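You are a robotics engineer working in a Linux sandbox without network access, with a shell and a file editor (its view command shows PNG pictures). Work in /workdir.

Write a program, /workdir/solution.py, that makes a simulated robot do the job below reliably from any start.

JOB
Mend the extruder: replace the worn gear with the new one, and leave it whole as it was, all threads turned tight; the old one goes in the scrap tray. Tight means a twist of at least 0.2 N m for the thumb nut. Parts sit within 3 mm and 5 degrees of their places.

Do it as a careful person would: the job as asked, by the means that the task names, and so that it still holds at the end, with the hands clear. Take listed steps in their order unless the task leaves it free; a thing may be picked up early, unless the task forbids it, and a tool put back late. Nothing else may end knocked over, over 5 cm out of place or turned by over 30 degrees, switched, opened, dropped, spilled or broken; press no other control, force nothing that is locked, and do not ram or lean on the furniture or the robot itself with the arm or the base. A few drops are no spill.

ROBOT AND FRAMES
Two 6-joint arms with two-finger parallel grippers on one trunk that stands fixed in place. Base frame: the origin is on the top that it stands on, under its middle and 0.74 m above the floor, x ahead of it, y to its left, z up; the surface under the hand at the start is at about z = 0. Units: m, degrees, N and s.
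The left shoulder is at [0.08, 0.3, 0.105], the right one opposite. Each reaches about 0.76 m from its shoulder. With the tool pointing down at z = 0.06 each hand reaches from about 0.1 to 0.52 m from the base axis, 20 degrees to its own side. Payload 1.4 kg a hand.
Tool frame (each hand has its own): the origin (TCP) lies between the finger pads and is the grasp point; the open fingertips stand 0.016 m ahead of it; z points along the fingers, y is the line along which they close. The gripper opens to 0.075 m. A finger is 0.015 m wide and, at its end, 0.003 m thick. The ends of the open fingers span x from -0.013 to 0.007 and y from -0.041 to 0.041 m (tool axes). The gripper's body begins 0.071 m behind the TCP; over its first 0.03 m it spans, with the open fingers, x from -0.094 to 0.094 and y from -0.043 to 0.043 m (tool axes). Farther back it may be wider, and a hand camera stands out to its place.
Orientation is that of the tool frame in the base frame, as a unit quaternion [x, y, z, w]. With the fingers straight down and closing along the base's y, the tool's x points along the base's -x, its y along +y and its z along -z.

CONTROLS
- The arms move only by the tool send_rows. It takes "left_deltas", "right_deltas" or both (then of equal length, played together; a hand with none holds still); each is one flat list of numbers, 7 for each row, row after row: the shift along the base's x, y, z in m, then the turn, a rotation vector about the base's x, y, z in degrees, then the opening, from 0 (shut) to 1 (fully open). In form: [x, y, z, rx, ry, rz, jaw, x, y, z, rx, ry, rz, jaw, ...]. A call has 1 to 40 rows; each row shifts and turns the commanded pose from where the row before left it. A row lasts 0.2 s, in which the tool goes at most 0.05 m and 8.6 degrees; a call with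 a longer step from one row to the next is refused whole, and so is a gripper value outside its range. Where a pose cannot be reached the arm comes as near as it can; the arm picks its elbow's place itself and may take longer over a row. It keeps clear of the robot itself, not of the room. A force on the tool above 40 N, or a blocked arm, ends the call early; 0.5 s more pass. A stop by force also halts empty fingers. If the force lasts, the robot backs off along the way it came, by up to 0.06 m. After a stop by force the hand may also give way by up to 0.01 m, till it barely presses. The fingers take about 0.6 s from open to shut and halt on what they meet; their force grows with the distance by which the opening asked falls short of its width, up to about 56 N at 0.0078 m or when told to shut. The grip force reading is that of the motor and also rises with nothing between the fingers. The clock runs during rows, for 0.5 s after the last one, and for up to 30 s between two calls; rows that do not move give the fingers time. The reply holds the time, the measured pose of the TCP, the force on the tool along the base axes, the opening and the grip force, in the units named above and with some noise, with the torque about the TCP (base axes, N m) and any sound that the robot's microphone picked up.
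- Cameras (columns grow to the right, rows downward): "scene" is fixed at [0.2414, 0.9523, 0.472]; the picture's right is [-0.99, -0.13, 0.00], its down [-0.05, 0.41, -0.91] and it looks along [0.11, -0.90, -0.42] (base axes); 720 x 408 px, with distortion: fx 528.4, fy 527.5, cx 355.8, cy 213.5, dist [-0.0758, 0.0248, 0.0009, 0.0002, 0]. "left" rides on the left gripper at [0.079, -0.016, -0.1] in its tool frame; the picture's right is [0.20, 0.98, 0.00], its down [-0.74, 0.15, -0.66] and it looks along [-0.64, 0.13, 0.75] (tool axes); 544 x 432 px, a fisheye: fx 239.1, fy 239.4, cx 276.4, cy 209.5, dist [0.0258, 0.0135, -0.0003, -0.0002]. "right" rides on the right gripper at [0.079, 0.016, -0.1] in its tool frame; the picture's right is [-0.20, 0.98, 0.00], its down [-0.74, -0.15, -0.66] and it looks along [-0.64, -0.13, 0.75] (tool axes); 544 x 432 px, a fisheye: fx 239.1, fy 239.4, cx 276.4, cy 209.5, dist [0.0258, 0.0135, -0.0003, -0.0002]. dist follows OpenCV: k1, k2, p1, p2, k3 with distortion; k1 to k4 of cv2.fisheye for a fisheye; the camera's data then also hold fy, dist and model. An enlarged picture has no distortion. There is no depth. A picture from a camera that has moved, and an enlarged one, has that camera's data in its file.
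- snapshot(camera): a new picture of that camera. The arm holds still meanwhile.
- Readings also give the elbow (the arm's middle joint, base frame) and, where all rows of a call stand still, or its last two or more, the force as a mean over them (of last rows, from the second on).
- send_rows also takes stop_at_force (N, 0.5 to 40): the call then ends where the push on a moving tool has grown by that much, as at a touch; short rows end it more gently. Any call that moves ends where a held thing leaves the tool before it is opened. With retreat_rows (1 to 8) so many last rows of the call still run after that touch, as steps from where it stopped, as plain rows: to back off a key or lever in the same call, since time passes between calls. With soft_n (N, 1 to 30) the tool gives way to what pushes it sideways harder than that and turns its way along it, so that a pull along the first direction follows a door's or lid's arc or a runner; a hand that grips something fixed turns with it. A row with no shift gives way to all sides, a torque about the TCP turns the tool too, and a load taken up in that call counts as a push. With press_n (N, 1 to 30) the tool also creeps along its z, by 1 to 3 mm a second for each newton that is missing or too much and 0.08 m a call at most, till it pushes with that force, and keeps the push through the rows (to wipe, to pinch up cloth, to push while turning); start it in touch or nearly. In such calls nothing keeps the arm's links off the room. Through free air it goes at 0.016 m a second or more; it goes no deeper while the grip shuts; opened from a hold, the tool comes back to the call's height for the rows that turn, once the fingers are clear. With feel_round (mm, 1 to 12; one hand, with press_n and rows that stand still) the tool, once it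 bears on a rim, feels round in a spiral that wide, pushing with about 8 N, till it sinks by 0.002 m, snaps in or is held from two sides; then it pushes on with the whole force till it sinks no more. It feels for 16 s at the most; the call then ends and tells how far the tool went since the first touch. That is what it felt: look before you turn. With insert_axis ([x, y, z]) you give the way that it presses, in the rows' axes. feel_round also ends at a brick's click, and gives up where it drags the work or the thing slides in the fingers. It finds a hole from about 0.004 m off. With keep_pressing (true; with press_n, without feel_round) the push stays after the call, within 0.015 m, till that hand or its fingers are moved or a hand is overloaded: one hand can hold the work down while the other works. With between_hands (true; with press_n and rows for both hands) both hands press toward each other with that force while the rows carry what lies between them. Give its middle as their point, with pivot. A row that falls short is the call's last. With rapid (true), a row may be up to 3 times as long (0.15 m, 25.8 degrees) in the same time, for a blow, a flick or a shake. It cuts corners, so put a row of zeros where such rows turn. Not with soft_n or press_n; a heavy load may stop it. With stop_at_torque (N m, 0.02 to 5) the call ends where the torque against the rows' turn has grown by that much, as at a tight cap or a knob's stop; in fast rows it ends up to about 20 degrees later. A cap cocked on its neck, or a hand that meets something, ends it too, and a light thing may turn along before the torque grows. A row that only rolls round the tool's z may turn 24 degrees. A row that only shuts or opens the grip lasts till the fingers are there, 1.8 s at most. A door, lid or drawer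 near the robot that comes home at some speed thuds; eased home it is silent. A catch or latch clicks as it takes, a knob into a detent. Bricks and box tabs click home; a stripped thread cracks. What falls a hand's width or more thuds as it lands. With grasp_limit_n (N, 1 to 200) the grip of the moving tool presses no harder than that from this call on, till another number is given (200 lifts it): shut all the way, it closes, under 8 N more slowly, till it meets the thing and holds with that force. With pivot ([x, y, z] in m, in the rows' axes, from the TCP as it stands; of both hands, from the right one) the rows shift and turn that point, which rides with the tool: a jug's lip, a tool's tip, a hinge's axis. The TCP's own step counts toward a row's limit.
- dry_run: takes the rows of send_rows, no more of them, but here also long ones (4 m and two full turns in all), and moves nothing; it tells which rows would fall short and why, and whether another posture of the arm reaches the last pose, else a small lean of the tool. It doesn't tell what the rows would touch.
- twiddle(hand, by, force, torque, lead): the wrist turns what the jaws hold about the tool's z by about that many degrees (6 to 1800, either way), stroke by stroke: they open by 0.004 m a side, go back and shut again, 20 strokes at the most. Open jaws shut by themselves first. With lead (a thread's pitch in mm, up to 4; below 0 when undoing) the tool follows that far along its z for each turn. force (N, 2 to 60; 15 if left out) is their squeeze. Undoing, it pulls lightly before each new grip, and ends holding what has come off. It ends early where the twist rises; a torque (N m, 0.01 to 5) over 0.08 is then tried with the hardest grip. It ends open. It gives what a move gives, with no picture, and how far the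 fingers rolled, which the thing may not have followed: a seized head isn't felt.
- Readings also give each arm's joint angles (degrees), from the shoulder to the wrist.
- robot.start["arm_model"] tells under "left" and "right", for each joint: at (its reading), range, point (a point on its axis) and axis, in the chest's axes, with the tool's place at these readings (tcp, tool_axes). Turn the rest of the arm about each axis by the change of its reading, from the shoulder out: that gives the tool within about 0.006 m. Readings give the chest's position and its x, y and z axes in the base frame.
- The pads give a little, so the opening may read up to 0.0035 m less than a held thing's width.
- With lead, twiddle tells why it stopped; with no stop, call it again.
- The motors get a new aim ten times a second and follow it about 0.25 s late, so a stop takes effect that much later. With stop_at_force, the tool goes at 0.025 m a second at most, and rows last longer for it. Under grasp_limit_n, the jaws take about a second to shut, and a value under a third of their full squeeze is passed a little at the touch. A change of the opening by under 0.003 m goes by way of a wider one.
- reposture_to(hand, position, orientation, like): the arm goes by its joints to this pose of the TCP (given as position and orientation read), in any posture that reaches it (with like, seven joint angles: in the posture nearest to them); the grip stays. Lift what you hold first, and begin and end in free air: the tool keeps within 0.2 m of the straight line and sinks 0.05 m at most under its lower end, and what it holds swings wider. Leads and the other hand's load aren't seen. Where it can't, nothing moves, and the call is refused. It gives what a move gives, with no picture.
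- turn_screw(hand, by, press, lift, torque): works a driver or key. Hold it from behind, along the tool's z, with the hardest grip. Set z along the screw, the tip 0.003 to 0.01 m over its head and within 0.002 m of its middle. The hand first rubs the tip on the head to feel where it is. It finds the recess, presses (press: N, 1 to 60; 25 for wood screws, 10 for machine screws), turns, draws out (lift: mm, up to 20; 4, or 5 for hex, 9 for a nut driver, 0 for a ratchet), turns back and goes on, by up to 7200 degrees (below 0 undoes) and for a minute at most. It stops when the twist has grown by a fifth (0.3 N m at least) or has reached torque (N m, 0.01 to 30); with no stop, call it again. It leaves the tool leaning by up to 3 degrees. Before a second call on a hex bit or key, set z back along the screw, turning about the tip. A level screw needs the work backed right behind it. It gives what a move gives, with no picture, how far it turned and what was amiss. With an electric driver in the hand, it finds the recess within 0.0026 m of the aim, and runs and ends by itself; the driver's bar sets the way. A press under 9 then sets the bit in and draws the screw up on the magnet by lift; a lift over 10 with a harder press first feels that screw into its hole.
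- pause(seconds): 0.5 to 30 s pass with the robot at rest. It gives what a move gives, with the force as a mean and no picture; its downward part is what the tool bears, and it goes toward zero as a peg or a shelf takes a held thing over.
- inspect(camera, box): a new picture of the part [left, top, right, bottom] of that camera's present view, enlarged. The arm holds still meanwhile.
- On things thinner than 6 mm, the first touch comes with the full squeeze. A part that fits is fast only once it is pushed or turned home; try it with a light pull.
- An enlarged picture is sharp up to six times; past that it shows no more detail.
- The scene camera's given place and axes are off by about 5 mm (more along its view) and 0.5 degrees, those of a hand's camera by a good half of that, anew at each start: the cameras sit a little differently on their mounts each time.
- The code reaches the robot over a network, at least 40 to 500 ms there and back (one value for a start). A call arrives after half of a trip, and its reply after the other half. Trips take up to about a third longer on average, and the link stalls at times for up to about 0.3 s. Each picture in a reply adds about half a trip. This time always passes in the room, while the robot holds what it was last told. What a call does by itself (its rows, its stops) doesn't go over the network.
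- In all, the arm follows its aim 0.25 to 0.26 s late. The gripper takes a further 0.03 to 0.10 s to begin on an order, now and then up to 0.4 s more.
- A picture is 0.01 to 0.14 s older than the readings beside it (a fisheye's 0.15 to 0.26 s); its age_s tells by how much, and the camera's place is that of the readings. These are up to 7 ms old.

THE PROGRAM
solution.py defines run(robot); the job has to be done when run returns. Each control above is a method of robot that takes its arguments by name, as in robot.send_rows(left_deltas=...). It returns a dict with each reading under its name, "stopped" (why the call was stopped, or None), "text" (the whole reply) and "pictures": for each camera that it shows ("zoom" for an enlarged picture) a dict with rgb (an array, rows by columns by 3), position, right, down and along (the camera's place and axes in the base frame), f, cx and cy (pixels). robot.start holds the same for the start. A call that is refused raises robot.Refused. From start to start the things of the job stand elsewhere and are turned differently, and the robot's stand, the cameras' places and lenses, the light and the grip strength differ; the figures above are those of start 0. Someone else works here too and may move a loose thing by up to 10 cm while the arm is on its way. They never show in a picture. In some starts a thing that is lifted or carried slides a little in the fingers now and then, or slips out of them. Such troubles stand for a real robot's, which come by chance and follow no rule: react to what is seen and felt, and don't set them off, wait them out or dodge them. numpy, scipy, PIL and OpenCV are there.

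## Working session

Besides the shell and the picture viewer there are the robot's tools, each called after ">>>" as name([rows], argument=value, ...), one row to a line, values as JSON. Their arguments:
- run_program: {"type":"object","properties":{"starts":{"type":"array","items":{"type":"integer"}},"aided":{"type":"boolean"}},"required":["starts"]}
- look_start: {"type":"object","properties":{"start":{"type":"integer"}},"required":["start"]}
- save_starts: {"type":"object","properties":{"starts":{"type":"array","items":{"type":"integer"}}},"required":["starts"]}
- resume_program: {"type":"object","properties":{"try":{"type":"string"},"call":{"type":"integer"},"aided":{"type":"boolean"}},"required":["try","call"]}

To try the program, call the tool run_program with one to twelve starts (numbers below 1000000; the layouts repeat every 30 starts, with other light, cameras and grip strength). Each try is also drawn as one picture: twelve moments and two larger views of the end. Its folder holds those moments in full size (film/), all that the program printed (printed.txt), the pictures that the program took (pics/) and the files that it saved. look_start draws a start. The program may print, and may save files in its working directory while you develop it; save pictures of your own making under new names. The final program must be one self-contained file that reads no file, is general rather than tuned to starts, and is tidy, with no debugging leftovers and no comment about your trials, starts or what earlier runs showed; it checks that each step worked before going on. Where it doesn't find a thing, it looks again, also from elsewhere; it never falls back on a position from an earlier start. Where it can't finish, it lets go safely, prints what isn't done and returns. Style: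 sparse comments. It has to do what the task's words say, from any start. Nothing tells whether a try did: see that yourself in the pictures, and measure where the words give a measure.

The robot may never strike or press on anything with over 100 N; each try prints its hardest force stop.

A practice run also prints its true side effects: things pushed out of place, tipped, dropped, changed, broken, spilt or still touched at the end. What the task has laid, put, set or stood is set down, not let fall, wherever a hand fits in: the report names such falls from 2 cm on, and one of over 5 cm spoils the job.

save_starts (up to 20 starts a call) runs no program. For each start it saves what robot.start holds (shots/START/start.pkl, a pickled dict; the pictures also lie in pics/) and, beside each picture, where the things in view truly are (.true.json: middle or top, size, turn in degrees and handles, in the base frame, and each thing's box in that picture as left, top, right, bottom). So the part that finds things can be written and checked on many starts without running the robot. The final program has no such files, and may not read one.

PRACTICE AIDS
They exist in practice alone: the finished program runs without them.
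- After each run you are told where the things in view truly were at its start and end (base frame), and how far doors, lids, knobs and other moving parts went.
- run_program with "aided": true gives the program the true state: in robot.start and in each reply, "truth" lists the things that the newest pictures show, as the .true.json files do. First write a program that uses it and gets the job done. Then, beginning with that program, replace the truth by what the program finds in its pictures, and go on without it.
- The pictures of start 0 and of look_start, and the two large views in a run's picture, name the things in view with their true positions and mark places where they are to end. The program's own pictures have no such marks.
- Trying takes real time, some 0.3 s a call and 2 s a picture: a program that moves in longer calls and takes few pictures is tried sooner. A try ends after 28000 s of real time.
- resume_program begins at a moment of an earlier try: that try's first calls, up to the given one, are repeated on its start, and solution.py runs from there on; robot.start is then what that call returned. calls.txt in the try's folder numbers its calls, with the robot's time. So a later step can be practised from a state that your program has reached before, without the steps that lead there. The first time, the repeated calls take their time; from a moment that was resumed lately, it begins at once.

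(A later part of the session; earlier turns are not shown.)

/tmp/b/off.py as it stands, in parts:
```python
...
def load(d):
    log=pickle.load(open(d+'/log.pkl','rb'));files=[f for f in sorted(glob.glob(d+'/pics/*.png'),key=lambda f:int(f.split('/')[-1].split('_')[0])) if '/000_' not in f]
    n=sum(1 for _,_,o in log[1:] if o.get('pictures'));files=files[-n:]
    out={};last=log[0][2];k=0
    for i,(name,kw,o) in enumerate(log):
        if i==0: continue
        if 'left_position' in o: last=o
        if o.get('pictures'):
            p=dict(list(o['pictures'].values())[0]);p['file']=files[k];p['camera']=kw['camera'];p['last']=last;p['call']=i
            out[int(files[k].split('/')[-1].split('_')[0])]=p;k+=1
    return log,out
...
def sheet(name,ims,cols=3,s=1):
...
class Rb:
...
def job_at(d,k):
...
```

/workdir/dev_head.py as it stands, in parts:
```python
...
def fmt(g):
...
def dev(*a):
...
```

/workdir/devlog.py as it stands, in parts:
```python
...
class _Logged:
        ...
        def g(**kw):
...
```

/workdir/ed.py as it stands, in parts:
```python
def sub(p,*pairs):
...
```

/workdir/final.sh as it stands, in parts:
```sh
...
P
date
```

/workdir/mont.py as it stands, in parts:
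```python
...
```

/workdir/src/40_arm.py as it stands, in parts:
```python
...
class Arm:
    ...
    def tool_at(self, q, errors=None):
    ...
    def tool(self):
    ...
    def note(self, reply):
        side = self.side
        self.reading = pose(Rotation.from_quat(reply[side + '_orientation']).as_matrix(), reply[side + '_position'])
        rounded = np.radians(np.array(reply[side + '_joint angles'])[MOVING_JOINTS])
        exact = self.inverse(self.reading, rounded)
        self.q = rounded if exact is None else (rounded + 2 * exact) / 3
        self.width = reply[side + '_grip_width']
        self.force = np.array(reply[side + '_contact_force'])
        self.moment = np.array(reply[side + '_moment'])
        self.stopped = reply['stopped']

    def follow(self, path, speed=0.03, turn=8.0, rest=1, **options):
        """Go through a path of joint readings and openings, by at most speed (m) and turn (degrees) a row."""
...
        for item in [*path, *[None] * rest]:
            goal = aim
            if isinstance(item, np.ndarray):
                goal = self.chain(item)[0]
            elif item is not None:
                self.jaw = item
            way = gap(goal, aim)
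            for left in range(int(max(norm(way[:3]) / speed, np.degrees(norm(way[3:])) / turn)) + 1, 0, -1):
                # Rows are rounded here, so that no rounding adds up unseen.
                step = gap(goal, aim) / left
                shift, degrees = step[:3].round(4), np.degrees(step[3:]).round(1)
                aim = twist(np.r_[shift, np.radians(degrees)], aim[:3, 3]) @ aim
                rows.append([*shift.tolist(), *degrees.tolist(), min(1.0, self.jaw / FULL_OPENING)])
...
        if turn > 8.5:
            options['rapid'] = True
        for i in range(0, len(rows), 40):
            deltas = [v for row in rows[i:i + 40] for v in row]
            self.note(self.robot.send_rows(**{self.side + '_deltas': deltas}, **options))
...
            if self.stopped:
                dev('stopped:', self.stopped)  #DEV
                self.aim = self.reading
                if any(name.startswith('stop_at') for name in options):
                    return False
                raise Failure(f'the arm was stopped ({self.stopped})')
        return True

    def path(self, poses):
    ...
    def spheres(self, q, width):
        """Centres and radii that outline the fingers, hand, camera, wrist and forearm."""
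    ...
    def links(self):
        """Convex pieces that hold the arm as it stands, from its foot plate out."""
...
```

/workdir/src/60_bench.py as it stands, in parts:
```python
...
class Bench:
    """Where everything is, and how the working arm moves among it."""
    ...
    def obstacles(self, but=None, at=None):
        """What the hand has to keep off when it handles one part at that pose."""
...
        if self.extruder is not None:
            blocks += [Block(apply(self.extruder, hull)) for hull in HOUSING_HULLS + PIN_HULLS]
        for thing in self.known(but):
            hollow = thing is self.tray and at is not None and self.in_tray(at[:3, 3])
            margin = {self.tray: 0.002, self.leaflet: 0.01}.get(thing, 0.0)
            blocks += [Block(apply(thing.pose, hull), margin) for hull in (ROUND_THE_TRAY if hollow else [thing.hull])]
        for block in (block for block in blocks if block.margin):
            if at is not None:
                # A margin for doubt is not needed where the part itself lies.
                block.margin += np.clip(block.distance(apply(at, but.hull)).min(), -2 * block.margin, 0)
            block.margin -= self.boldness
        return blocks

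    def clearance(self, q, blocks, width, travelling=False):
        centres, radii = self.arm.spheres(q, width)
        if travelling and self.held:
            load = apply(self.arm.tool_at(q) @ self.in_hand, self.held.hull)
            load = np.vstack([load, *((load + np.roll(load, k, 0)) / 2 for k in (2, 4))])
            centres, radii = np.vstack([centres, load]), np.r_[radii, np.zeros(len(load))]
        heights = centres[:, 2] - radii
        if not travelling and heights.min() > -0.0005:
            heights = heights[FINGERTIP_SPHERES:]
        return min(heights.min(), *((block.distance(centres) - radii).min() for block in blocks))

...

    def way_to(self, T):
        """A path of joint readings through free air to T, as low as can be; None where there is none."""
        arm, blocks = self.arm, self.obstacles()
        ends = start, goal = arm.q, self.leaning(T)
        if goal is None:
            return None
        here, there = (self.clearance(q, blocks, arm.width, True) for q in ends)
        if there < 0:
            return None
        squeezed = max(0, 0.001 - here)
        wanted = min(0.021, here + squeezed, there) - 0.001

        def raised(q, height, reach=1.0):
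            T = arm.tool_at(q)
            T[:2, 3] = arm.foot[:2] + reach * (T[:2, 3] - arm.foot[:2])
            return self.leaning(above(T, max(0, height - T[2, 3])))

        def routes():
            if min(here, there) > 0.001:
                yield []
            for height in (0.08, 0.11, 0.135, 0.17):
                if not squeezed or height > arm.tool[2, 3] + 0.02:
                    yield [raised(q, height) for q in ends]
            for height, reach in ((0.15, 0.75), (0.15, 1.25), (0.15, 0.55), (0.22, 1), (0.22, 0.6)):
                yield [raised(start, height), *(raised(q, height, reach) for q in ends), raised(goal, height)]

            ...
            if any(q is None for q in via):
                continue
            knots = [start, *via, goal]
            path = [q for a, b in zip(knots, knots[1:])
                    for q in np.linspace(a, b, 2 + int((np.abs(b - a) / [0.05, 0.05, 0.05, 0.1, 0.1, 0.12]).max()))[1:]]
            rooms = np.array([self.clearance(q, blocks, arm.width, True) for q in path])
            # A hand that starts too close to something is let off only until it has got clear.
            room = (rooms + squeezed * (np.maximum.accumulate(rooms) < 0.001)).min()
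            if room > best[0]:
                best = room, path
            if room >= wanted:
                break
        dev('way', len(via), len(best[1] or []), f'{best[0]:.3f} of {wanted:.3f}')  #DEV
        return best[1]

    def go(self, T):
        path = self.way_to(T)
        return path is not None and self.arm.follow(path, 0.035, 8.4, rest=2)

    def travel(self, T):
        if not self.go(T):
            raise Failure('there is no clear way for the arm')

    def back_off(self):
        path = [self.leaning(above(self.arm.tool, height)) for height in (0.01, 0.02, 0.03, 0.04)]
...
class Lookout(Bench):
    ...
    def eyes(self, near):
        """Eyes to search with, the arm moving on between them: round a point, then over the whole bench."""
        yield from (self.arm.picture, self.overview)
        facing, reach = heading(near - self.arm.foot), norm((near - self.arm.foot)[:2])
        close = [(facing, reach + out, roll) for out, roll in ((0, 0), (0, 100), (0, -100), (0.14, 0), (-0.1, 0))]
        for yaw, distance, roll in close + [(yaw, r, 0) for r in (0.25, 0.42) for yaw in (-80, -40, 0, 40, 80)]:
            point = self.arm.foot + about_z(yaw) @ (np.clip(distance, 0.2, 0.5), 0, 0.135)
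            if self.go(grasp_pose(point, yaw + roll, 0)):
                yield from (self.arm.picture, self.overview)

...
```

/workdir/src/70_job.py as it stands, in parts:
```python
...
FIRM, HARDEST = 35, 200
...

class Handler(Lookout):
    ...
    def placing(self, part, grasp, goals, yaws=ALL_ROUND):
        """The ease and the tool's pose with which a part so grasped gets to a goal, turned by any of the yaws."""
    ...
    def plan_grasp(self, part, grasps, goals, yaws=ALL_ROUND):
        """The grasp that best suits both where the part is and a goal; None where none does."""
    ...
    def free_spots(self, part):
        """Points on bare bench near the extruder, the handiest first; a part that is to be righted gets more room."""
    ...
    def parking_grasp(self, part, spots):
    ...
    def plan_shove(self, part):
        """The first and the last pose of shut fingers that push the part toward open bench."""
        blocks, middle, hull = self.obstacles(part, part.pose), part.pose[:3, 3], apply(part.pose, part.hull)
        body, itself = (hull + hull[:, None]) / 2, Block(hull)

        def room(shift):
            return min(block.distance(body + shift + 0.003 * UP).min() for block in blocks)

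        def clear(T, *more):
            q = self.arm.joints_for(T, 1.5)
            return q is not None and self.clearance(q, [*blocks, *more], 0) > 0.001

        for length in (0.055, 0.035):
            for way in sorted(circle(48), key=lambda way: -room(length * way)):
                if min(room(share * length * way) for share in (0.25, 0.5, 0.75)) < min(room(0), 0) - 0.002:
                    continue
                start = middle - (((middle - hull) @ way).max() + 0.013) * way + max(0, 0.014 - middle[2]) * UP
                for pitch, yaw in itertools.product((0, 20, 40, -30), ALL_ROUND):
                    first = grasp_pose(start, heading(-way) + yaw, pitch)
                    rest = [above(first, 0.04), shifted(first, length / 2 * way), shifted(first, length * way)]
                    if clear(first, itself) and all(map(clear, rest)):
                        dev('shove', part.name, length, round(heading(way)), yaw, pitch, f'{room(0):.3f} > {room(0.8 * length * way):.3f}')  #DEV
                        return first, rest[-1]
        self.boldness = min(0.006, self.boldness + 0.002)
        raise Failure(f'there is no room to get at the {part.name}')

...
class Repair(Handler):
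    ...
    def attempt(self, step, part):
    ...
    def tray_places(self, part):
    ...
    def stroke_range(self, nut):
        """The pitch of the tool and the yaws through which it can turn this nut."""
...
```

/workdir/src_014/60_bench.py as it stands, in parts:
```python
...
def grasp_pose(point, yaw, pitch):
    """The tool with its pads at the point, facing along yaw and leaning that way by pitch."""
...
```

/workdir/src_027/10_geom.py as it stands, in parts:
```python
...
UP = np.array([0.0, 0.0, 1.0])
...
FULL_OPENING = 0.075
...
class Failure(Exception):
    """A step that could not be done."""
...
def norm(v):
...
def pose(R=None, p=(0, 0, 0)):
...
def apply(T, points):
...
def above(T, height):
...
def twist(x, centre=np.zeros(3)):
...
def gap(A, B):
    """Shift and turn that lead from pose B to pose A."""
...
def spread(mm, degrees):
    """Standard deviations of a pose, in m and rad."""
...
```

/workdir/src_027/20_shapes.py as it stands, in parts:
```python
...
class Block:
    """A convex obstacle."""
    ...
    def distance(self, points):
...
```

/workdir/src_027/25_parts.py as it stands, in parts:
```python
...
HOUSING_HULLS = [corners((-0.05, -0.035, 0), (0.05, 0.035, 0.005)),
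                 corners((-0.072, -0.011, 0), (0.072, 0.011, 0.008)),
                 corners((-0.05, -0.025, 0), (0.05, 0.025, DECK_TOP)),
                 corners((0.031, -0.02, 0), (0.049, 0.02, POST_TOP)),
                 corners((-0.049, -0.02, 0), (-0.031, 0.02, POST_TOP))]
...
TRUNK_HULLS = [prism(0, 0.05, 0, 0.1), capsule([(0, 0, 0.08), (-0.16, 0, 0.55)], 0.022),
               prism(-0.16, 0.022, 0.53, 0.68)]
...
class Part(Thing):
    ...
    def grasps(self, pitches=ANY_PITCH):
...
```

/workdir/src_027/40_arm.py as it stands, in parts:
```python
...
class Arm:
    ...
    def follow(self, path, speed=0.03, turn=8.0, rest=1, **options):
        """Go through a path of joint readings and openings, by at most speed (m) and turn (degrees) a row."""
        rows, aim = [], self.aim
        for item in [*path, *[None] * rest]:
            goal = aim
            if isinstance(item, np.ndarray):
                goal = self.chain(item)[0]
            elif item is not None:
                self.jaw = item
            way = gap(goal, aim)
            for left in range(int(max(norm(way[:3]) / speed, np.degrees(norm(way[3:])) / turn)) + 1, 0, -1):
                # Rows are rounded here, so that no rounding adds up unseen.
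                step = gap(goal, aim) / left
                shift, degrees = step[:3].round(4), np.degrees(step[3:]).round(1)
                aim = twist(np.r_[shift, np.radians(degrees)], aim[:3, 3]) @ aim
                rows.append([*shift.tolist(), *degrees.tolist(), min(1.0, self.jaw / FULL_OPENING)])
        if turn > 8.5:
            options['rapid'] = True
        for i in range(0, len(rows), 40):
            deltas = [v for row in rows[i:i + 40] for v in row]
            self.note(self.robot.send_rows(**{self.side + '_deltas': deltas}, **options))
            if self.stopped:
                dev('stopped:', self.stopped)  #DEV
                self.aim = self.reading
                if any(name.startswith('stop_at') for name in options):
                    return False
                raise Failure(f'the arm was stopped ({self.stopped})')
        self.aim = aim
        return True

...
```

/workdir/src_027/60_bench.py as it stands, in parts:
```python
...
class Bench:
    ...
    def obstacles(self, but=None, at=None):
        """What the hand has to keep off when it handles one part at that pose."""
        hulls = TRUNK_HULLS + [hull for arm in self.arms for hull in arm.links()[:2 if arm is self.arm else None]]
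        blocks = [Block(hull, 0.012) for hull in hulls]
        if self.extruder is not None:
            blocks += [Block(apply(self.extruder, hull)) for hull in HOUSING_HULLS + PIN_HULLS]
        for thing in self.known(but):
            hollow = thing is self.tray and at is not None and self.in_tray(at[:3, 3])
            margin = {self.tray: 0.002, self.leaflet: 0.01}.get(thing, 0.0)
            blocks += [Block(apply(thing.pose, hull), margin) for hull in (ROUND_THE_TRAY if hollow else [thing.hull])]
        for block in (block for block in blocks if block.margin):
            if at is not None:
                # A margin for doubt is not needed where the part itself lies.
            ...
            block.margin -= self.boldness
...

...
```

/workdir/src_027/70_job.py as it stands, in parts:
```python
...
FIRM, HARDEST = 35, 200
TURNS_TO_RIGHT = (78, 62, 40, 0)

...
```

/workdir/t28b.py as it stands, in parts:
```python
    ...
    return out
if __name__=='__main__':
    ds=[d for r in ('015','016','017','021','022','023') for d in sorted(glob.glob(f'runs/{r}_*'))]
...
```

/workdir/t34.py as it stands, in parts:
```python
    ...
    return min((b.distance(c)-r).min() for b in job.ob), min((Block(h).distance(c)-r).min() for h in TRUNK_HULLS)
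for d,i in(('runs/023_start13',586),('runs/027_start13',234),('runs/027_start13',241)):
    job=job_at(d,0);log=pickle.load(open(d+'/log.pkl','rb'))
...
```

```bash
cd /workdir && kill -- -$(cat /tmp/bash_jobs.1000/1f0c14db7241/pid) 2>/dev/null; cat ed.py; cat > e.py <<'E'
exec(open('ed.py').read())
sub('src/70_job.py','TURNS_TO_RIGHT = (78, 62, 40, 0)','TURNS_TO_RIGHT = (78, 70, 66, 62, 40, 0)')
sub('src/60_bench.py','''        hulls = TRUNK_HULLS + [hull for arm in self.arms for hull in arm.links()[:2 if arm is self.arm else None]]
        blocks = [Block(hull, 0.012) for hull in hulls]
''','''        blocks = [Block(hull, 0.012) for hull in TRUNK_HULLS + self.arm.links()[:2]]
        blocks += [Block(hull, 0.027) for arm in self.arms if arm is not self.arm for hull in arm.links()]
''')
sub('src/40_arm.py','''        rows, aim = [], self.aim
''','''        rows, aims, aim = [], [], self.aim
''','''                rows.append([*shift.tolist(), *degrees.tolist(), min(1.0, self.jaw / FULL_OPENING)])
''','''                rows.append([*shift.tolist(), *degrees.tolist(), min(1.0, self.jaw / FULL_OPENING)])
                aims.append(aim)
''','''            if self.stopped:
                dev('stopped:', self.stopped)  #DEV
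''','''            self.aim = aims[:i + 40][-1]
            if not self.stopped and norm(gap(self.reading, self.aim) / spread(25, 20)) > 1:
                self.stopped = 'it fell short'
            if self.stopped:
                dev('stopped:', self.stopped)  #DEV
''','''        self.aim = aim
        return True
''','''        return True
''')
E
python3 e.py; grep -n "def follow" -A36 src/40_arm.py; cat ex10.py; grep -n "def gap" -A5 src/10_geom.py;  grep -n "def spread" -A5 src/*.py
```

```text
def sub(p,*pairs):
    s=open(p).read()
    for a,b in zip(pairs[::2],pairs[1::2]):
        assert s.count(a)==1,(p,a,s.count(a)); s=s.replace(a,b)
    open(p,'w').write(s)
def cut(p,a,b,new):
    s=open(p).read();i=s.index(a);j=s.index(b,i) if b else len(s);open(p,'w').write(s[:i]+new+s[j:])
104:    def follow(self, path, speed=0.03, turn=8.0, rest=1, **options):
105-        """Go through a path of joint readings and openings, by at most speed (m) and turn (degrees) a row."""
106-        rows, aims, aim = [], [], self.aim
107-        for item in [*path, *[None] * rest]:
108-            goal = aim
109-            if isinstance(item, np.ndarray):
110-                goal = self.chain(item)[0]
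111-            elif item is not None:
112-                self.jaw = item
113-            way = gap(goal, aim)
114-            for left in range(int(max(norm(way[:3]) / speed, np.degrees(norm(way[3:])) / turn)) + 1, 0, -1):
115-                # Rows are rounded here, so that no rounding adds up unseen.
116-                step = gap(goal, aim) / left
117-                shift, degrees = step[:3].round(4), np.degrees(step[3:]).round(1)
118-                aim = twist(np.r_[shift, np.radians(degrees)], aim[:3, 3]) @ aim
119-                rows.append([*shift.tolist(), *degrees.tolist(), min(1.0, self.jaw / FULL_OPENING)])
120-                aims.append(aim)
121-        if turn > 8.5:
122-            options['rapid'] = True
123-        for i in range(0, len(rows), 40):
124-            deltas = [v for row in rows[i:i + 40] for v in row]
125-            self.note(self.robot.send_rows(**{self.side + '_deltas': deltas}, **options))
126-            self.aim = aims[:i + 40][-1]
127-            if not self.stopped and norm(gap(self.reading, self.aim) / spread(25, 20)) > 1:
128-                self.stopped = 'it fell short'
129-            if self.stopped:
130-                dev('stopped:', self.stopped)  #DEV
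131-                self.aim = self.reading
132-                if any(name.startswith('stop_at') for name in options):
133-                    return False
134-                raise Failure(f'the arm was stopped ({self.stopped})')
135-        return True
136-
137-    def path(self, poses):
138-        path = [self.joints_for(T, -1.0) for T in poses]
139-        if any(q is None for q in path):
140-            raise Failure('a pose is out of reach')
_P, _MAX, _WHICH = 0.5, 9, None
_travel = Bench.go
_rng, _drops = [], []
def _dropping_travel(self, T):
    arm = self.arm; r = arm.robot
    if not _rng: _rng.append(np.random.default_rng(int(abs(self.extruder[:2, 3].sum()) * 1e7)))
    if not self.held or len(_drops) >= _MAX or _drops.count(self.held.name) >= 2 or _rng[0].random() > _P or norm((T - arm.tool)[:2, 3]) < 0.05 or (_WHICH and _WHICH not in self.held.name):
        return _travel(self, T)
    send = r.__getattr__('send_rows'); key = arm.side + '_deltas'
    def fake(**kw):
        del r.__dict__['send_rows']
        rows = np.array(kw[key]).reshape(-1, 7); k = int(_rng[0].integers(0, max(1, len(rows) - 4)))
        rows = rows[:k + 4]; rows[k:, 6] = (self.held.width + 0.012) / 0.075
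        rows = np.vstack([rows, [[0] * 6 + [rows[-1, 6]]] * 2])[:40]
        aim = arm.aim
        for d in rows: aim = twist(np.r_[d[:3], np.radians(d[3:6])], aim[:3, 3]) @ aim
        send(**{key: rows.ravel().tolist()})
        o = dict(send(**{key: [0.0] * 7})); arm.note(o); g = gap(arm.reading, aim)
        send(**{key: [*g[:3], *np.degrees(g[3:]), 0.0]})
        _drops.append(self.held.name); dev('DROP', self.held.name, np.round(arm.tool[:3, 3], 3))
        o['stopped'] = 'test drop of the ' + self.held.name
        return o
    r.__dict__['send_rows'] = fake
    try:
        return _travel(self, T)
    finally:
        r.__dict__.pop('send_rows', None)
Bench.go = _dropping_travel

_pg = Handler.parking_grasp
_forced = []
def _forcing(self, part, spots):
    if _rng and part.name in _drops and part.name not in _forced and part.pose[2, 3] < 0.02 and _rng[0].random() < 0.1:
        _forced.append(part.name); dev('FORCED shove', part.name)
        return None
    return _pg(self, part, spots)
Handler.parking_grasp = _forcing
85:def gap(A, B):
86-    """Shift and turn that lead from pose B to pose A."""
87-    return np.r_[A[:3, 3] - B[:3, 3], rotvec(A[:3, :3] @ B[:3, :3].T)]
88-
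89-
90-def heading(v):
src/10_geom.py:118:def spread(mm, degrees):
src/10_geom.py-119-    """Standard deviations of a pose, in m and rad."""
src/10_geom.py-120-    return np.r_[np.broadcast_to(mm, 3) * 1e-3, np.radians(np.broadcast_to(degrees, 3))]
src/10_geom.py-121-
src/10_geom.py-122-
src/10_geom.py-123-def ramp(a, lo, hi):
```

```bash
cd /workdir && cat > t36.py <<'E'
from off import *
for d,c in (('runs/015_start17',348),('runs/017_start14',306),('runs/027_start51',537)):
    log=pickle.load(open(d+'/log.pkl','rb'))
    for i in range(c-3,c+3):
        n,k,o=log[i]
        if n!='send_rows': print(i,n);continue
        side='left' if 'left_deltas' in k else 'right'
        r=np.array(k[side+'_deltas']).reshape(-1,7)
        print(i,len(r),(r[:,:3].sum(0)*1000).round(1),r[:,3:6].sum(0).round(1),r[-1,6].round(2),o[side+'_joint angles'],o[side+'_moment'],{a:b for a,b in k.items() if 'deltas' not in a},o['stopped'],[l for l in o['text'].split('\n') if 'reach' in l])
# cumulative gap
for d in sorted(glob.glob('runs/017_start*')):
    log=pickle.load(open(d+'/log.pkl','rb'));worst=np.zeros(2);prev={s:None for s in('left','right')}
    R=lambda o,s:pose(Rotation.from_quat(o[s+'_orientation']).as_matrix(),o[s+'_position'])
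    for s in prev: prev[s]=R(log[0][2],s)
    for n,k,o in log[1:]:
        if n!='send_rows':continue
        side='left' if 'left_deltas' in k else 'right';aim=prev[side]
        for r in np.array(k[side+'_deltas']).reshape(-1,7): aim=twist(np.r_[r[:3],np.radians(r[3:6])],aim[:3,3])@aim
        prev[side]=R(o,side);g=gap(prev[side],aim)
        if not o['stopped']: worst=np.maximum(worst,[norm(g[:3])*1000,np.degrees(norm(g[3:]))])
    print(d,worst.round(1), 'text' in log[0][2])
E
python3 t36.py | cut -c1-330
```

```text
345 3 [-0.2 -0.3 -0.1] [ 0.1 -0.1 -8. ] 0.0 [31.6, 7.6, 0.0, 104.1, 67.7, 89.9, 109.4] [-0.31, -0.34, 0.39] {} None []
346 3 [-0.2 -0.2 -0.1] [ 0.1  0.  -5. ] 0.0 [31.2, 8.4, 0.0, 103.1, 67.9, 89.8, 104.5] [0.35, 0.25, 0.51] {} None []
347 3 [-0.1 -0.1 -0.1] [ 0.  -0.1 -5. ] 0.0 [31.1, 9.1, 0.0, 102.5, 67.8, 89.7, 99.9] [-0.38, -0.43, 0.65] {} None []
348 2 [0. 0. 0.] [0. 0. 0.] 0.55 [31.1, 9.1, 0.0, 102.4, 67.9, 89.6, 100.0] [-0.01, -0.03, -0.01] {} None ["left hand out of reach, approached as far as the arm can: row 1 (row 1: the arm can't take that pose from this posture; short by 0.0 m and 3.0 degrees)"]
349 4 [ 0.1  0.4 20.1] [0.  0.1 4.5] 0.55 [31.5, 8.0, 0.0, 99.3, 72.1, 89.6, 104.4] [-0.04, -0.05, -0.03] {} None []
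350 inspect
303 3 [-0.2 -0.1  0.1] [-0.1  0.1 -8. ] 0.0 [19.9, 12.6, 0.0, 98.5, 70.1, 90.3, 107.1] [-0.03, 0.34, 0.25] {} None []
304 3 [-0.1 -0.1  0. ] [-0.1  0.  -5. ] 0.0 [19.7, 13.1, 0.0, 97.8, 70.1, 90.2, 102.9] [-0.03, -0.31, 0.52] {} None []
305 3 [-0.2  0.   0. ] [ 0.   0.1 -5. ] 0.0 [19.6, 14.1, 0.0, 96.7, 70.5, 90.2, 97.7] [0.13, 0.07, 0.44] {} None []
306 2 [0. 0. 0.] [0. 0. 0.] 0.55 [19.6, 14.0, 0.0, 96.7, 70.5, 90.3, 97.9] [0.01, 0.01, 0.0] {} None ["left hand out of reach, approached as far as the arm can: row 1 (row 1: the arm can't take that pose from this posture; short by 0.0 m and 3.0 degrees)"]
307 4 [ 0.   0.2 20. ] [ 0.  -0.1  4.2] 0.55 [19.8, 13.2, 0.0, 93.6, 74.7, 90.3, 102.0] [0.01, -0.03, -0.02] {} None []
308 inspect
534 3 [ 0.4 -0.2  0.1] [ 0.   0.1 -8. ] 0.0 [75.6, 17.0, 0.0, 90.8, 71.9, 89.0, -98.8] [-0.21, 0.27, 0.44] {} None []
535 3 [ 0.3 -0.2  0. ] [ 0.   0.1 -5. ] 0.0 [75.6, 17.8, 0.0, 89.7, 72.3, 89.0, -94.3] [-0.04, -0.06, 0.56] {} None []
536 3 [ 0.2 -0.2  0. ] [-0.1  0.1 -5. ] 0.0 [75.6, 18.5, 0.0, 88.8, 72.4, 89.0, -89.5] [-0.39, 0.37, 0.5] {} None []
537 2 [0. 0. 0.] [0. 0. 0.] 0.55 [75.6, 18.5, 0.0, 88.8, 72.5, 89.0, -89.7] [0.02, -0.01, 0.02] {} None ["right hand out of reach, approached as far as the arm can: row 1 (row 1: the arm can't take that pose from this posture; short by 0.0 m and 3.0 degrees)"]
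538 3 [ 0.1 -0.5 20. ] [ 0.  -0.1  4.1] 0.55 [75.4, 17.9, 0.0, 85.3, 76.8, 89.0, -93.6] [0.05, -0.02, -0.01] {} None []
539 inspect
runs/017_start10 [4.3 3.3] True
runs/017_start11 [6.1 2.7] True
runs/017_start13 [4.6 3.3] True
runs/017_start14 [4.7 2.4] True
runs/017_start15 [4.6 1.5] True
runs/017_start16 [11.7  3.3] True
runs/017_start2 [4.6 3.3] True
runs/017_start23 [4.4 3.1] True
runs/017_start3 [4.6 3.1] True
runs/017_start6 [4.5 3.3] True
runs/017_start7 [4.5 2.9] True
runs/017_start8 [4.6 2.7] True
```

```bash
cd /workdir && cat > e.py <<'E'
exec(open('ed.py').read())
sub('src/40_arm.py','''            self.note(self.robot.send_rows(**{self.side + '_deltas': deltas}, **options))
            self.aim = aims[:i + 40][-1]
            if not self.stopped and norm(gap(self.reading, self.aim) / spread(25, 20)) > 1:
                self.stopped = 'it fell short'
            if self.stopped:
                dev('stopped:', self.stopped)  #DEV
                self.aim = self.reading
                if any(name.startswith('stop_at') for name in options):
                    return False
                raise Failure(f'the arm was stopped ({self.stopped})')
''','''            reply = self.robot.send_rows(**{self.side + '_deltas': deltas}, **options)
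            self.note(reply)
            self.aim = aims[:i + 40][-1]
            short = 'would meet' in reply['text'] or norm(gap(self.reading, self.aim) / spread(25, 20)) > 1
            if norm(gap(self.reading, self.aim) / spread(25, 20)) > 0.5: dev('lagging', fmt(gap(self.reading, self.aim)))  #DEV
            if reply['stopped'] or short:
                dev('stopped:', reply['stopped'])  #DEV
                self.aim = self.reading
                if reply['stopped'] and any(name.startswith('stop_at') for name in options):
                    return False
                raise Failure(f'the arm was stopped ({reply["stopped"] or "short of its aim"})')
''','''        self.stopped = reply['stopped']
''','')
E
python3 e.py; grep -n "stopped" src/*.py dev_head.py | grep -v "40_arm"; cat > t37.py <<'E'
exec(open('off.py').read())
dev=lambda *a:0
seen={}
for d in sorted(glob.glob('runs/0[12]*_start*'),reverse=True):
    n=int(d.split('start')[-1])%30
    if os.path.exists(d+'/state_0.txt') and n not in seen and int(d[5:8])>=15: seen[n]=d
for n,d in sorted(seen.items()):
    job=job_at(d,0);other=[a for a in job.arms if a is not job.arm][0];bl=[Block(h) for h in other.links()]
    out=[]
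    for T in (job.extruder,job.new.pose,job.tray.pose):
        col=T[:3,3]+np.linspace(0,.25,11)[:,None]*UP
        out.append(min(b.distance(col).min() for b in bl))
    print(n,job.arm.side,np.round(out,2),[len(job.stroke_range(x)[1]) for x in job.nuts],flush=True)
E
timeout 500 python3 t37.py
```

```text
0 left [0.36 0.5  0.37] [18, 18]
1 left [0.33 0.38 0.46] [18, 18]
2 left [0.25 0.34 0.22] [17, 18]
3 left [0.33 0.41 0.46] [18, 18]
4 left [0.36 0.22 0.49] [18, 18]
5 left [0.35 0.36 0.49] [18, 18]
6 left [0.27 0.21 0.34] [18, 18]
7 left [0.33 0.15 0.47] [18, 18]
8 left [0.47 0.31 0.58] [18, 18]
9 right [0.39 0.27 0.22] [18, 18]
10 right [0.4  0.42 0.22] [18, 18]
11 left [0.37 0.28 0.51] [18, 18]
12 left [0.26 0.07 0.4 ] [18, 18]
13 left [0.21 0.3  0.34] [18, 18]
14 left [0.35 0.29 0.49] [18, 18]
15 left [0.32 0.2  0.45] [18, 18]
16 right [0.4  0.46 0.23] [18, 18]
17 left [0.26 0.26 0.39] [18, 18]
18 left [0.33 0.22 0.46] [18, 18]
19 right [0.27 0.24 0.29] [18, 18]
20 right [0.25 0.38 0.14] [18, 18]
21 right [0.14 0.2  0.09] [17, 17]
22 right [0.28 0.41 0.21] [18, 18]
23 left [0.33 0.27 0.42] [18, 18]
24 right [0.39 0.34 0.22] [18, 18]
25 left [0.24 0.41 0.22] [17, 18]
26 right [0.39 0.33 0.22] [12, 18]
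27 left [0.39 0.4  0.53] [18, 17]
28 left [0.34 0.23 0.47] [18, 18]
29 right [0.39 0.5  0.22] [18, 18]
```

```bash
cd /workdir && cat > t38.py <<'E'
exec(open('off.py').read())
dev=lambda *a:0
seen={}
for d in sorted(glob.glob('runs/0[12]*_start*'),reverse=True):
    n=int(d.split('start')[-1])%30
    if os.path.exists(d+'/state_0.txt') and n not in seen and int(d[5:8])>=15: seen[n]=d
def draw(job,label):
    im=np.full((200,300,3),255,np.uint8)
    px=lambda P:np.c_[150-P[:,1]*200,170-P[:,0]*200].astype(np.int32)
    def poly(P,c): cv2.polylines(im,[cv2.convexHull(px(P))],True,c,1)
    for a in job.arms:
        for h in a.links(): poly(h,(0,150,0) if a is job.arm else (120,120,120))
    poly(apply(job.extruder,HOUSING_HULLS[0]),(0,140,255));poly(apply(job.new.pose,job.new.hull),(255,0,0));poly(apply(job.tray.pose,job.tray.hull),(0,0,255))
    if job.leaflet.pose is not None: poly(apply(job.leaflet.pose,job.leaflet.hull),(200,0,200))
    cv2.putText(im,label,(5,15),0,.5,(0,0,0),1);cv2.rectangle(im,(0,0),(299,199),(0,0,0));return im
if __name__=='__main__':
    sheet('a.jpg',[draw(job_at(d,0),str(n)) for n,d in sorted(seen.items())],6)
    print(set(k for n in range(30) for k in Rb(n).T))
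E
python3 t38.py
```

```text
{'new gear', 'scrap tray', 'leaflet', 'extruder cover', 'worn gear', 'idler bearing', 'filament reel', 'thumb nut', 'small spool'}
```

View /workdir/v/a.jpg

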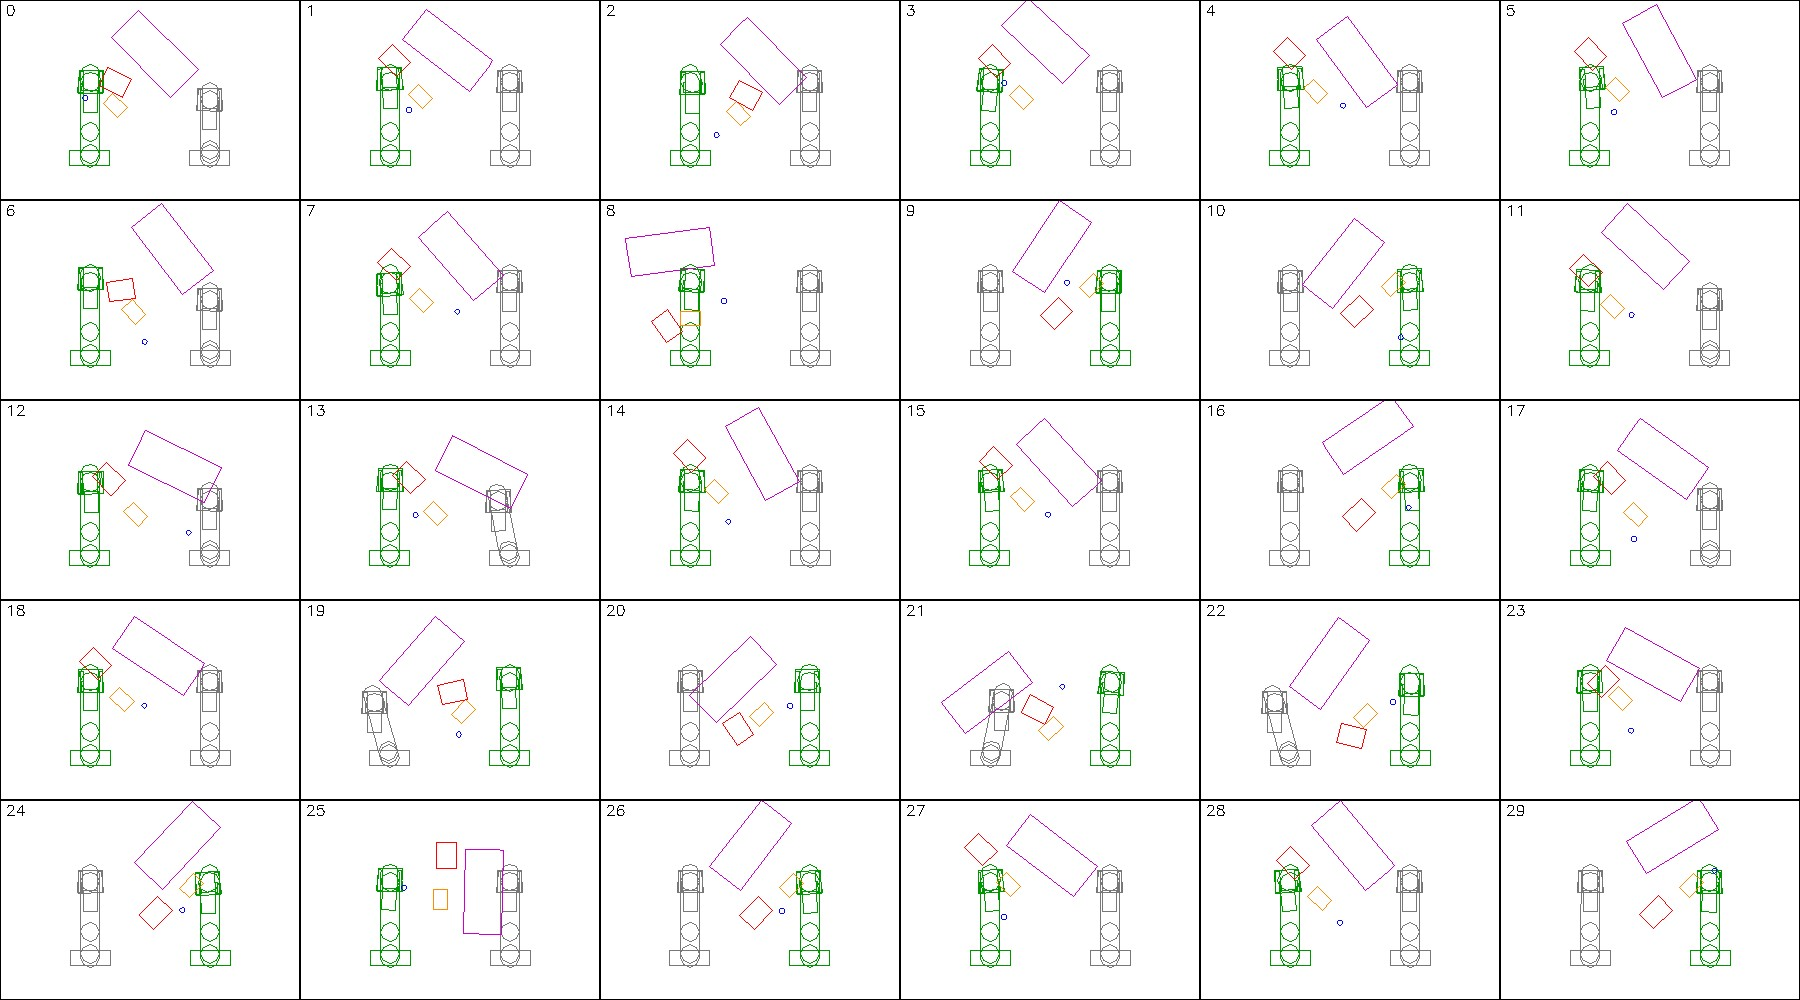

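```bash
cd /workdir && cat > t39.py <<'E'
exec(open('off.py').read())
dev=lambda *a:print('   ',*a)
for d in sorted(glob.glob('runs/0[12]*_start*'),reverse=True):
    n=int(d.split('start')[-1])%30
    if n not in (12,21,20) or int(d[5:8])<15 or not os.path.exists(d+'/state_4.txt'): continue
    print(d)
    if n==12:
        job=job_at(d,4);p=job.new;g=job.plan_grasp(p,p.grasps((0, 8, 15, 25, -15)),[job.extruder@p.seat])
        if g is not None: job.way_to(above(p.pose@g,.04))
    else:
        job=job_at(d,3);p=job.worn;g=job.plan_grasp(p,p.grasps(),job.tray_places(p))
        e,T=job.placing(p,g,job.tray_places(p));print('    ',e);job.way_to(above(T,.04))
E
timeout 500 python3 t39.py
```

```text
runs/027_start51
    plan worn gear tilt 0>0 lean 0>0 w 0.025 [ 0.  0. 13.] 2.29 1.56
     1.5622287739582155
    way 0 18 0.010 of 0.009
runs/027_start12
    plan new gear tilt 1>0 False
runs/022_start21
    plan worn gear tilt 0>0 lean 30>30 w 0.025 [ 6. -0. 15.] 1.75 2.04
     2.0381477507230596
    way 0 18 0.008 of 0.007
runs/022_start20
    plan worn gear tilt 0>0 lean 0>0 w 0.025 [ 0.  0. 13.] 2.31 2.08
     2.0790805139592026
    way 2 28 0.018 of 0.017
runs/021_start102
    plan new gear tilt 0>0 lean 25>25 w 0.025 [ 0.  5. 15.] 1.71 1.57
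    way 4 0 0.000 of 0.001
runs/016_start20
    plan worn gear tilt 0>0 lean 0>0 w 0.025 [ 0.  0. 13.] 2.31 2.08
     2.0791675789541206
    way 2 28 0.018 of 0.017
runs/015_start21
    plan worn gear tilt 0>0 lean 30>30 w 0.025 [ 6. -0. 15.] 1.75 2.07
     2.0723740816383667
    way 0 19 0.018 of 0.017
runs/015_start12
    plan new gear tilt 1>0 False
```

```bash
cd /workdir && cat > t40.py <<'E'
exec(open('off.py').read())
dev=lambda *a:print('      ',*a)
def other_room(job,o):
    for a in job.arms:a.note(o)
    arm=job.arm;other=[a for a in job.arms if a is not arm][0]
    c,r=arm.spheres(arm.q,arm.width)
    if not hasattr(job,'ob'): job.ob=[Block(h) for h in other.links()]
    D=np.array([b.distance(c)-r for b in job.ob]);i=np.unravel_index(D.argmin(),D.shape)
    return round(float(D.min()),4),int(i[0]),int(i[1])
for d,i in(('runs/023_start13',586),('runs/027_start13',234)):
    job=job_at(d,0);log=pickle.load(open(d+'/log.pkl','rb'));print(d,other_room(job,log[i][2]))
for d in ('runs/027_start12','runs/021_start102','runs/015_start12','runs/027_start51','runs/022_start21','runs/015_start21','runs/022_start20','runs/016_start20'):
    job=job_at(d,0);log=pickle.load(open(d+'/log.pkl','rb'))
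    print(d,min(other_room(job,o) for n,k,o in log if n=='send_rows'))
src=open('src/60_bench.py').read()
for d in ('runs/027_start12','runs/021_start102','runs/015_start12'):
  for m in (0.012,0.02,0.027):
    ns=dict(globals());exec(src.replace('0.027',str(m)),ns);Bench.obstacles=ns['Bench'].obstacles
    print(d,m)
    job=job_at(d,4);p=job.new;job.arm.robot.snapshot=lambda camera:{'pictures':{camera:job.arm.robot.start['pictures'][camera]}}
    g=job.plan_grasp(p,p.grasps((0, 8, 15, 25, -15)),[job.extruder@p.seat])
    if g is None: g=job.parking_grasp(p,job.free_spots(p))
    job.arm.width=0.039
    if g is not None: job.way_to(above(p.pose@g,.04))
E
timeout 570 python3 t40.py
```

```text
runs/023_start13 (0.0239, 10, 132)
runs/027_start13 (0.0151, 6, 114)
runs/027_start12 (0.0171, 0, 112)
runs/021_start102 (0.0213, 2, 99)
runs/015_start12 (0.0204, 2, 126)
runs/027_start51 (0.0179, 8, 99)
runs/022_start21 (0.0247, 5, 126)
runs/015_start21 (0.0238, 8, 132)
runs/022_start20 (0.0777, 8, 132)
runs/016_start20 (0.0782, 8, 132)
runs/027_start12 0.012
       plan new gear tilt 1>0 lean 26>25 w 0.025 [ 0.  5. 15.] 2.32 1.57
       way 4 26 0.005 of 0.013
runs/027_start12 0.02
       plan new gear tilt 1>0 lean 25>25 w 0.025 [-1.  5. 15.] 1.9 1.57
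       way 4 0 0.003 of 0.006
runs/027_start12 0.027
       plan new gear tilt 1>0 False
       plan new gear tilt 1>0 lean 45>45 w 0.025 [-9. -2. 12.] 1.7 2.04
       way 0 27 0.009 of 0.008
runs/021_start102 0.012
       plan new gear tilt 0>0 lean 25>25 w 0.025 [-1.  5. 15.] 2.35 1.57
       way 4 28 0.005 of 0.014
runs/021_start102 0.02
       plan new gear tilt 0>0 lean 25>25 w 0.025 [ 0.  5. 15.] 2.3 1.57
       way 4 37 0.004 of 0.008
runs/021_start102 0.027
       plan new gear tilt 0>0 lean 25>25 w 0.025 [ 0.  5. 15.] 1.71 1.57
       way 4 0 0.000 of 0.001
runs/015_start12 0.012
       plan new gear tilt 1>0 lean 25>25 w 0.025 [ 0.  5. 15.] 2.32 1.57
       way 4 26 0.004 of 0.013
runs/015_start12 0.02
       plan new gear tilt 1>0 lean 26>25 w 0.025 [ 1.  5. 15.] 1.87 1.57
       way 4 0 0.003 of 0.006
runs/015_start12 0.027
       plan new gear tilt 1>0 False
       plan new gear tilt 1>0 lean 45>45 w 0.025 [-9.  2. 12.] 1.97 2.07
       way 4 52 0.014 of 0.018
```

```bash
cd /workdir && cat > e.py <<'E'
exec(open('ed.py').read())
sub('src/60_bench.py','''        blocks = [Block(hull, 0.012) for hull in TRUNK_HULLS + self.arm.links()[:2]]
        blocks += [Block(hull, 0.027) for arm in self.arms if arm is not self.arm for hull in arm.links()]
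''','''        hulls = TRUNK_HULLS + [hull for arm in self.arms for hull in arm.links()[:2 if arm is self.arm else None]]
        blocks = [Block(hull, 0.012) for hull in hulls]
''')
E
python3 e.py; cat > t41.py <<'E'
exec(open('off.py').read())
dev=lambda *a:print('      ',*a)
src=open('src/60_bench.py').read()
ns=dict(globals());exec(src.replace("            if room > best[0]:","            i=rooms.argmin();c,r=arm.spheres(path[i],arm.width);D=np.array([b.distance(c)-r for b in blocks]);print(len(via),len(path),i,round(room,4),np.unravel_index(D.argmin(),D.shape),D.shape,arm.tool_at(path[i])[:3,3])\n            if room > best[0]:"),ns);Bench.way_to=ns['Bench'].way_to
for d in ('runs/015_start12',):
    job=job_at(d,4);p=job.new;print(job.arm.tool[:3,3],p.pose[:3,3])
    g=job.plan_grasp(p,p.grasps((0, 8, 15, 25, -15)),[job.extruder@p.seat])
    job.arm.width=0.039
    job.way_to(above(p.pose@g,.04))
E
timeout 570 python3 t41.py; for d in 015_start12 021_start102 027_start12; do grep -A14 "STATE 4" runs/$d/dev.txt | grep "way\|plan"; done
```

```text
[0.39 0.3  0.13] [ 0.19 -0.19  0.01]
       plan new gear tilt 1>0 lean 25>25 w 0.025 [ 0.  5. 15.] 2.32 1.57
0 26 23 0.0036 (np.int64(15), np.int64(132)) (33, 133) [ 0.23 -0.16  0.07]
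2 29 24 0.001 (np.int64(15), np.int64(114)) (33, 133) [ 0.23 -0.16  0.08]
2 31 24 -0.0095 (np.int64(15), np.int64(114)) (33, 133) [ 0.23 -0.16  0.11]
2 35 27 -0.0009 (np.int64(11), np.int64(97)) (33, 133) [ 0.19 -0.19  0.13]
2 36 31 0.001 (np.int64(11), np.int64(99)) (33, 133) [ 0.19 -0.19  0.12]
4 55 53 0.0025 (np.int64(11), np.int64(113)) (33, 133) [ 0.19 -0.19  0.08]
4 47 33 -0.0443 (np.int64(11), np.int64(112)) (33, 133) [ 0.27 -0.28  0.15]
4 67 65 0.0025 (np.int64(11), np.int64(113)) (33, 133) [ 0.19 -0.19  0.08]
4 37 34 0.0033 (np.int64(11), np.int64(97)) (33, 133) [ 0.19 -0.19  0.13]
4 58 55 0.0033 (np.int64(11), np.int64(97)) (33, 133) [ 0.19 -0.19  0.13]
       way 4 26 0.004 of 0.013
[173] plan new gear 25 270 4.21 1.57
[174] way 4 27 0.004 of 0.013
[181] way 4 16 0.005 of 0.011
[174] plan new gear tilt 0>0 lean 25>25 w 0.025 [-1.  5. 15.] 2.35 1.57
[175] way 4 27 0.005 of 0.010
[182] way 4 27 0.006 of 0.011
[304] plan new gear tilt 1>0 lean 26>25 w 0.025 [ 0.  5. 15.] 2.32 1.57
[305] way 4 26 0.004 of 0.013
[312] way 4 16 0.005 of 0.011
```

```bash
cd /workdir && cat > e.py <<'E'
exec(open('ed.py').read())
sub('src/60_bench.py','''    def way_to(self, T):
        """A path of joint readings through free air to T, as low as can be; None where there is none."""''','''    def way_to(self, T, spare=0.0):
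        """A path of joint readings through free air to T, as low as can be; None where there is none."""''',
'''        if there < 0:
''','''        if there < spare:
''',
'''            for height, reach in ((0.15, 0.75),''','''            for reaches in ((1, 0.8), (0.8, 1)):
                yield [raised(q, 0.12, reach) for q, reach in zip(ends, reaches)]
            for height, reach in ((0.15, 0.75),''',
'''    def go(self, T):
        path = self.way_to(T)
''','''    def go(self, T, spare=0.0):
        path = self.way_to(T, spare)
''',
'''        if not self.go(T):
            raise Failure('there is no clear way for the arm')
''','''        if not self.go(T):
            self.embolden()
            raise Failure('there is no clear way for the arm')
''',
'''    def clearance(self, q,''','''    def embolden(self):
        """Give up some of the margins for the next attempt."""
        self.boldness = min(0.006, self.boldness + 0.002)

    def clearance(self, q,''',
'''self.go(grasp_pose(point, yaw + roll, 0)):''','''self.go(grasp_pose(point, yaw + roll, 0), spare=0.015):''')
sub('src/70_job.py','''        self.boldness = min(0.006, self.boldness + 0.002)
''','''        self.embolden()
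''')
E
python3 e.py; timeout 300 python3 t41.py
```

```text
[0.39 0.3  0.13] [ 0.19 -0.19  0.01]
       plan new gear tilt 1>0 lean 25>25 w 0.025 [ 0.  5. 15.] 2.32 1.57
0 26 23 0.0036 (np.int64(15), np.int64(132)) (33, 133) [ 0.23 -0.16  0.07]
2 29 24 0.001 (np.int64(15), np.int64(114)) (33, 133) [ 0.23 -0.16  0.08]
2 31 24 -0.0095 (np.int64(15), np.int64(114)) (33, 133) [ 0.23 -0.16  0.11]
2 35 27 -0.0009 (np.int64(11), np.int64(97)) (33, 133) [ 0.19 -0.19  0.13]
2 36 31 0.001 (np.int64(11), np.int64(99)) (33, 133) [ 0.19 -0.19  0.12]
2 36 34 0.0118 (np.int64(11), np.int64(113)) (33, 133) [ 0.18 -0.18  0.08]
2 40 31 -0.0045 (np.int64(15), np.int64(114)) (33, 133) [ 0.23 -0.16  0.12]
4 55 53 0.0025 (np.int64(11), np.int64(113)) (33, 133) [ 0.19 -0.19  0.08]
4 47 33 -0.0443 (np.int64(11), np.int64(112)) (33, 133) [ 0.27 -0.28  0.15]
4 67 65 0.0025 (np.int64(11), np.int64(113)) (33, 133) [ 0.19 -0.19  0.08]
4 37 34 0.0033 (np.int64(11), np.int64(97)) (33, 133) [ 0.19 -0.19  0.13]
4 58 55 0.0033 (np.int64(11), np.int64(97)) (33, 133) [ 0.19 -0.19  0.13]
       way 4 36 0.012 of 0.013
```

```bash
cd /workdir && sed -i 's/def _dropping_travel(self, T):/def _dropping_travel(self, T, spare=0.0):/; s/return _travel(self, T)/return _travel(self, T, spare)/' ex10.py && ./final.sh; rm -rf src_028; cp -r src src_028; cp solution.py sol_028.py; grep -c "dev" solution.py; grep -n "dev" solution.py; python3 -c "import solution"
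```

```text
unused numpy
1756 lines
1
119:    """Standard deviations of a pose, in m and rad."""
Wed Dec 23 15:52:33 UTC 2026
```

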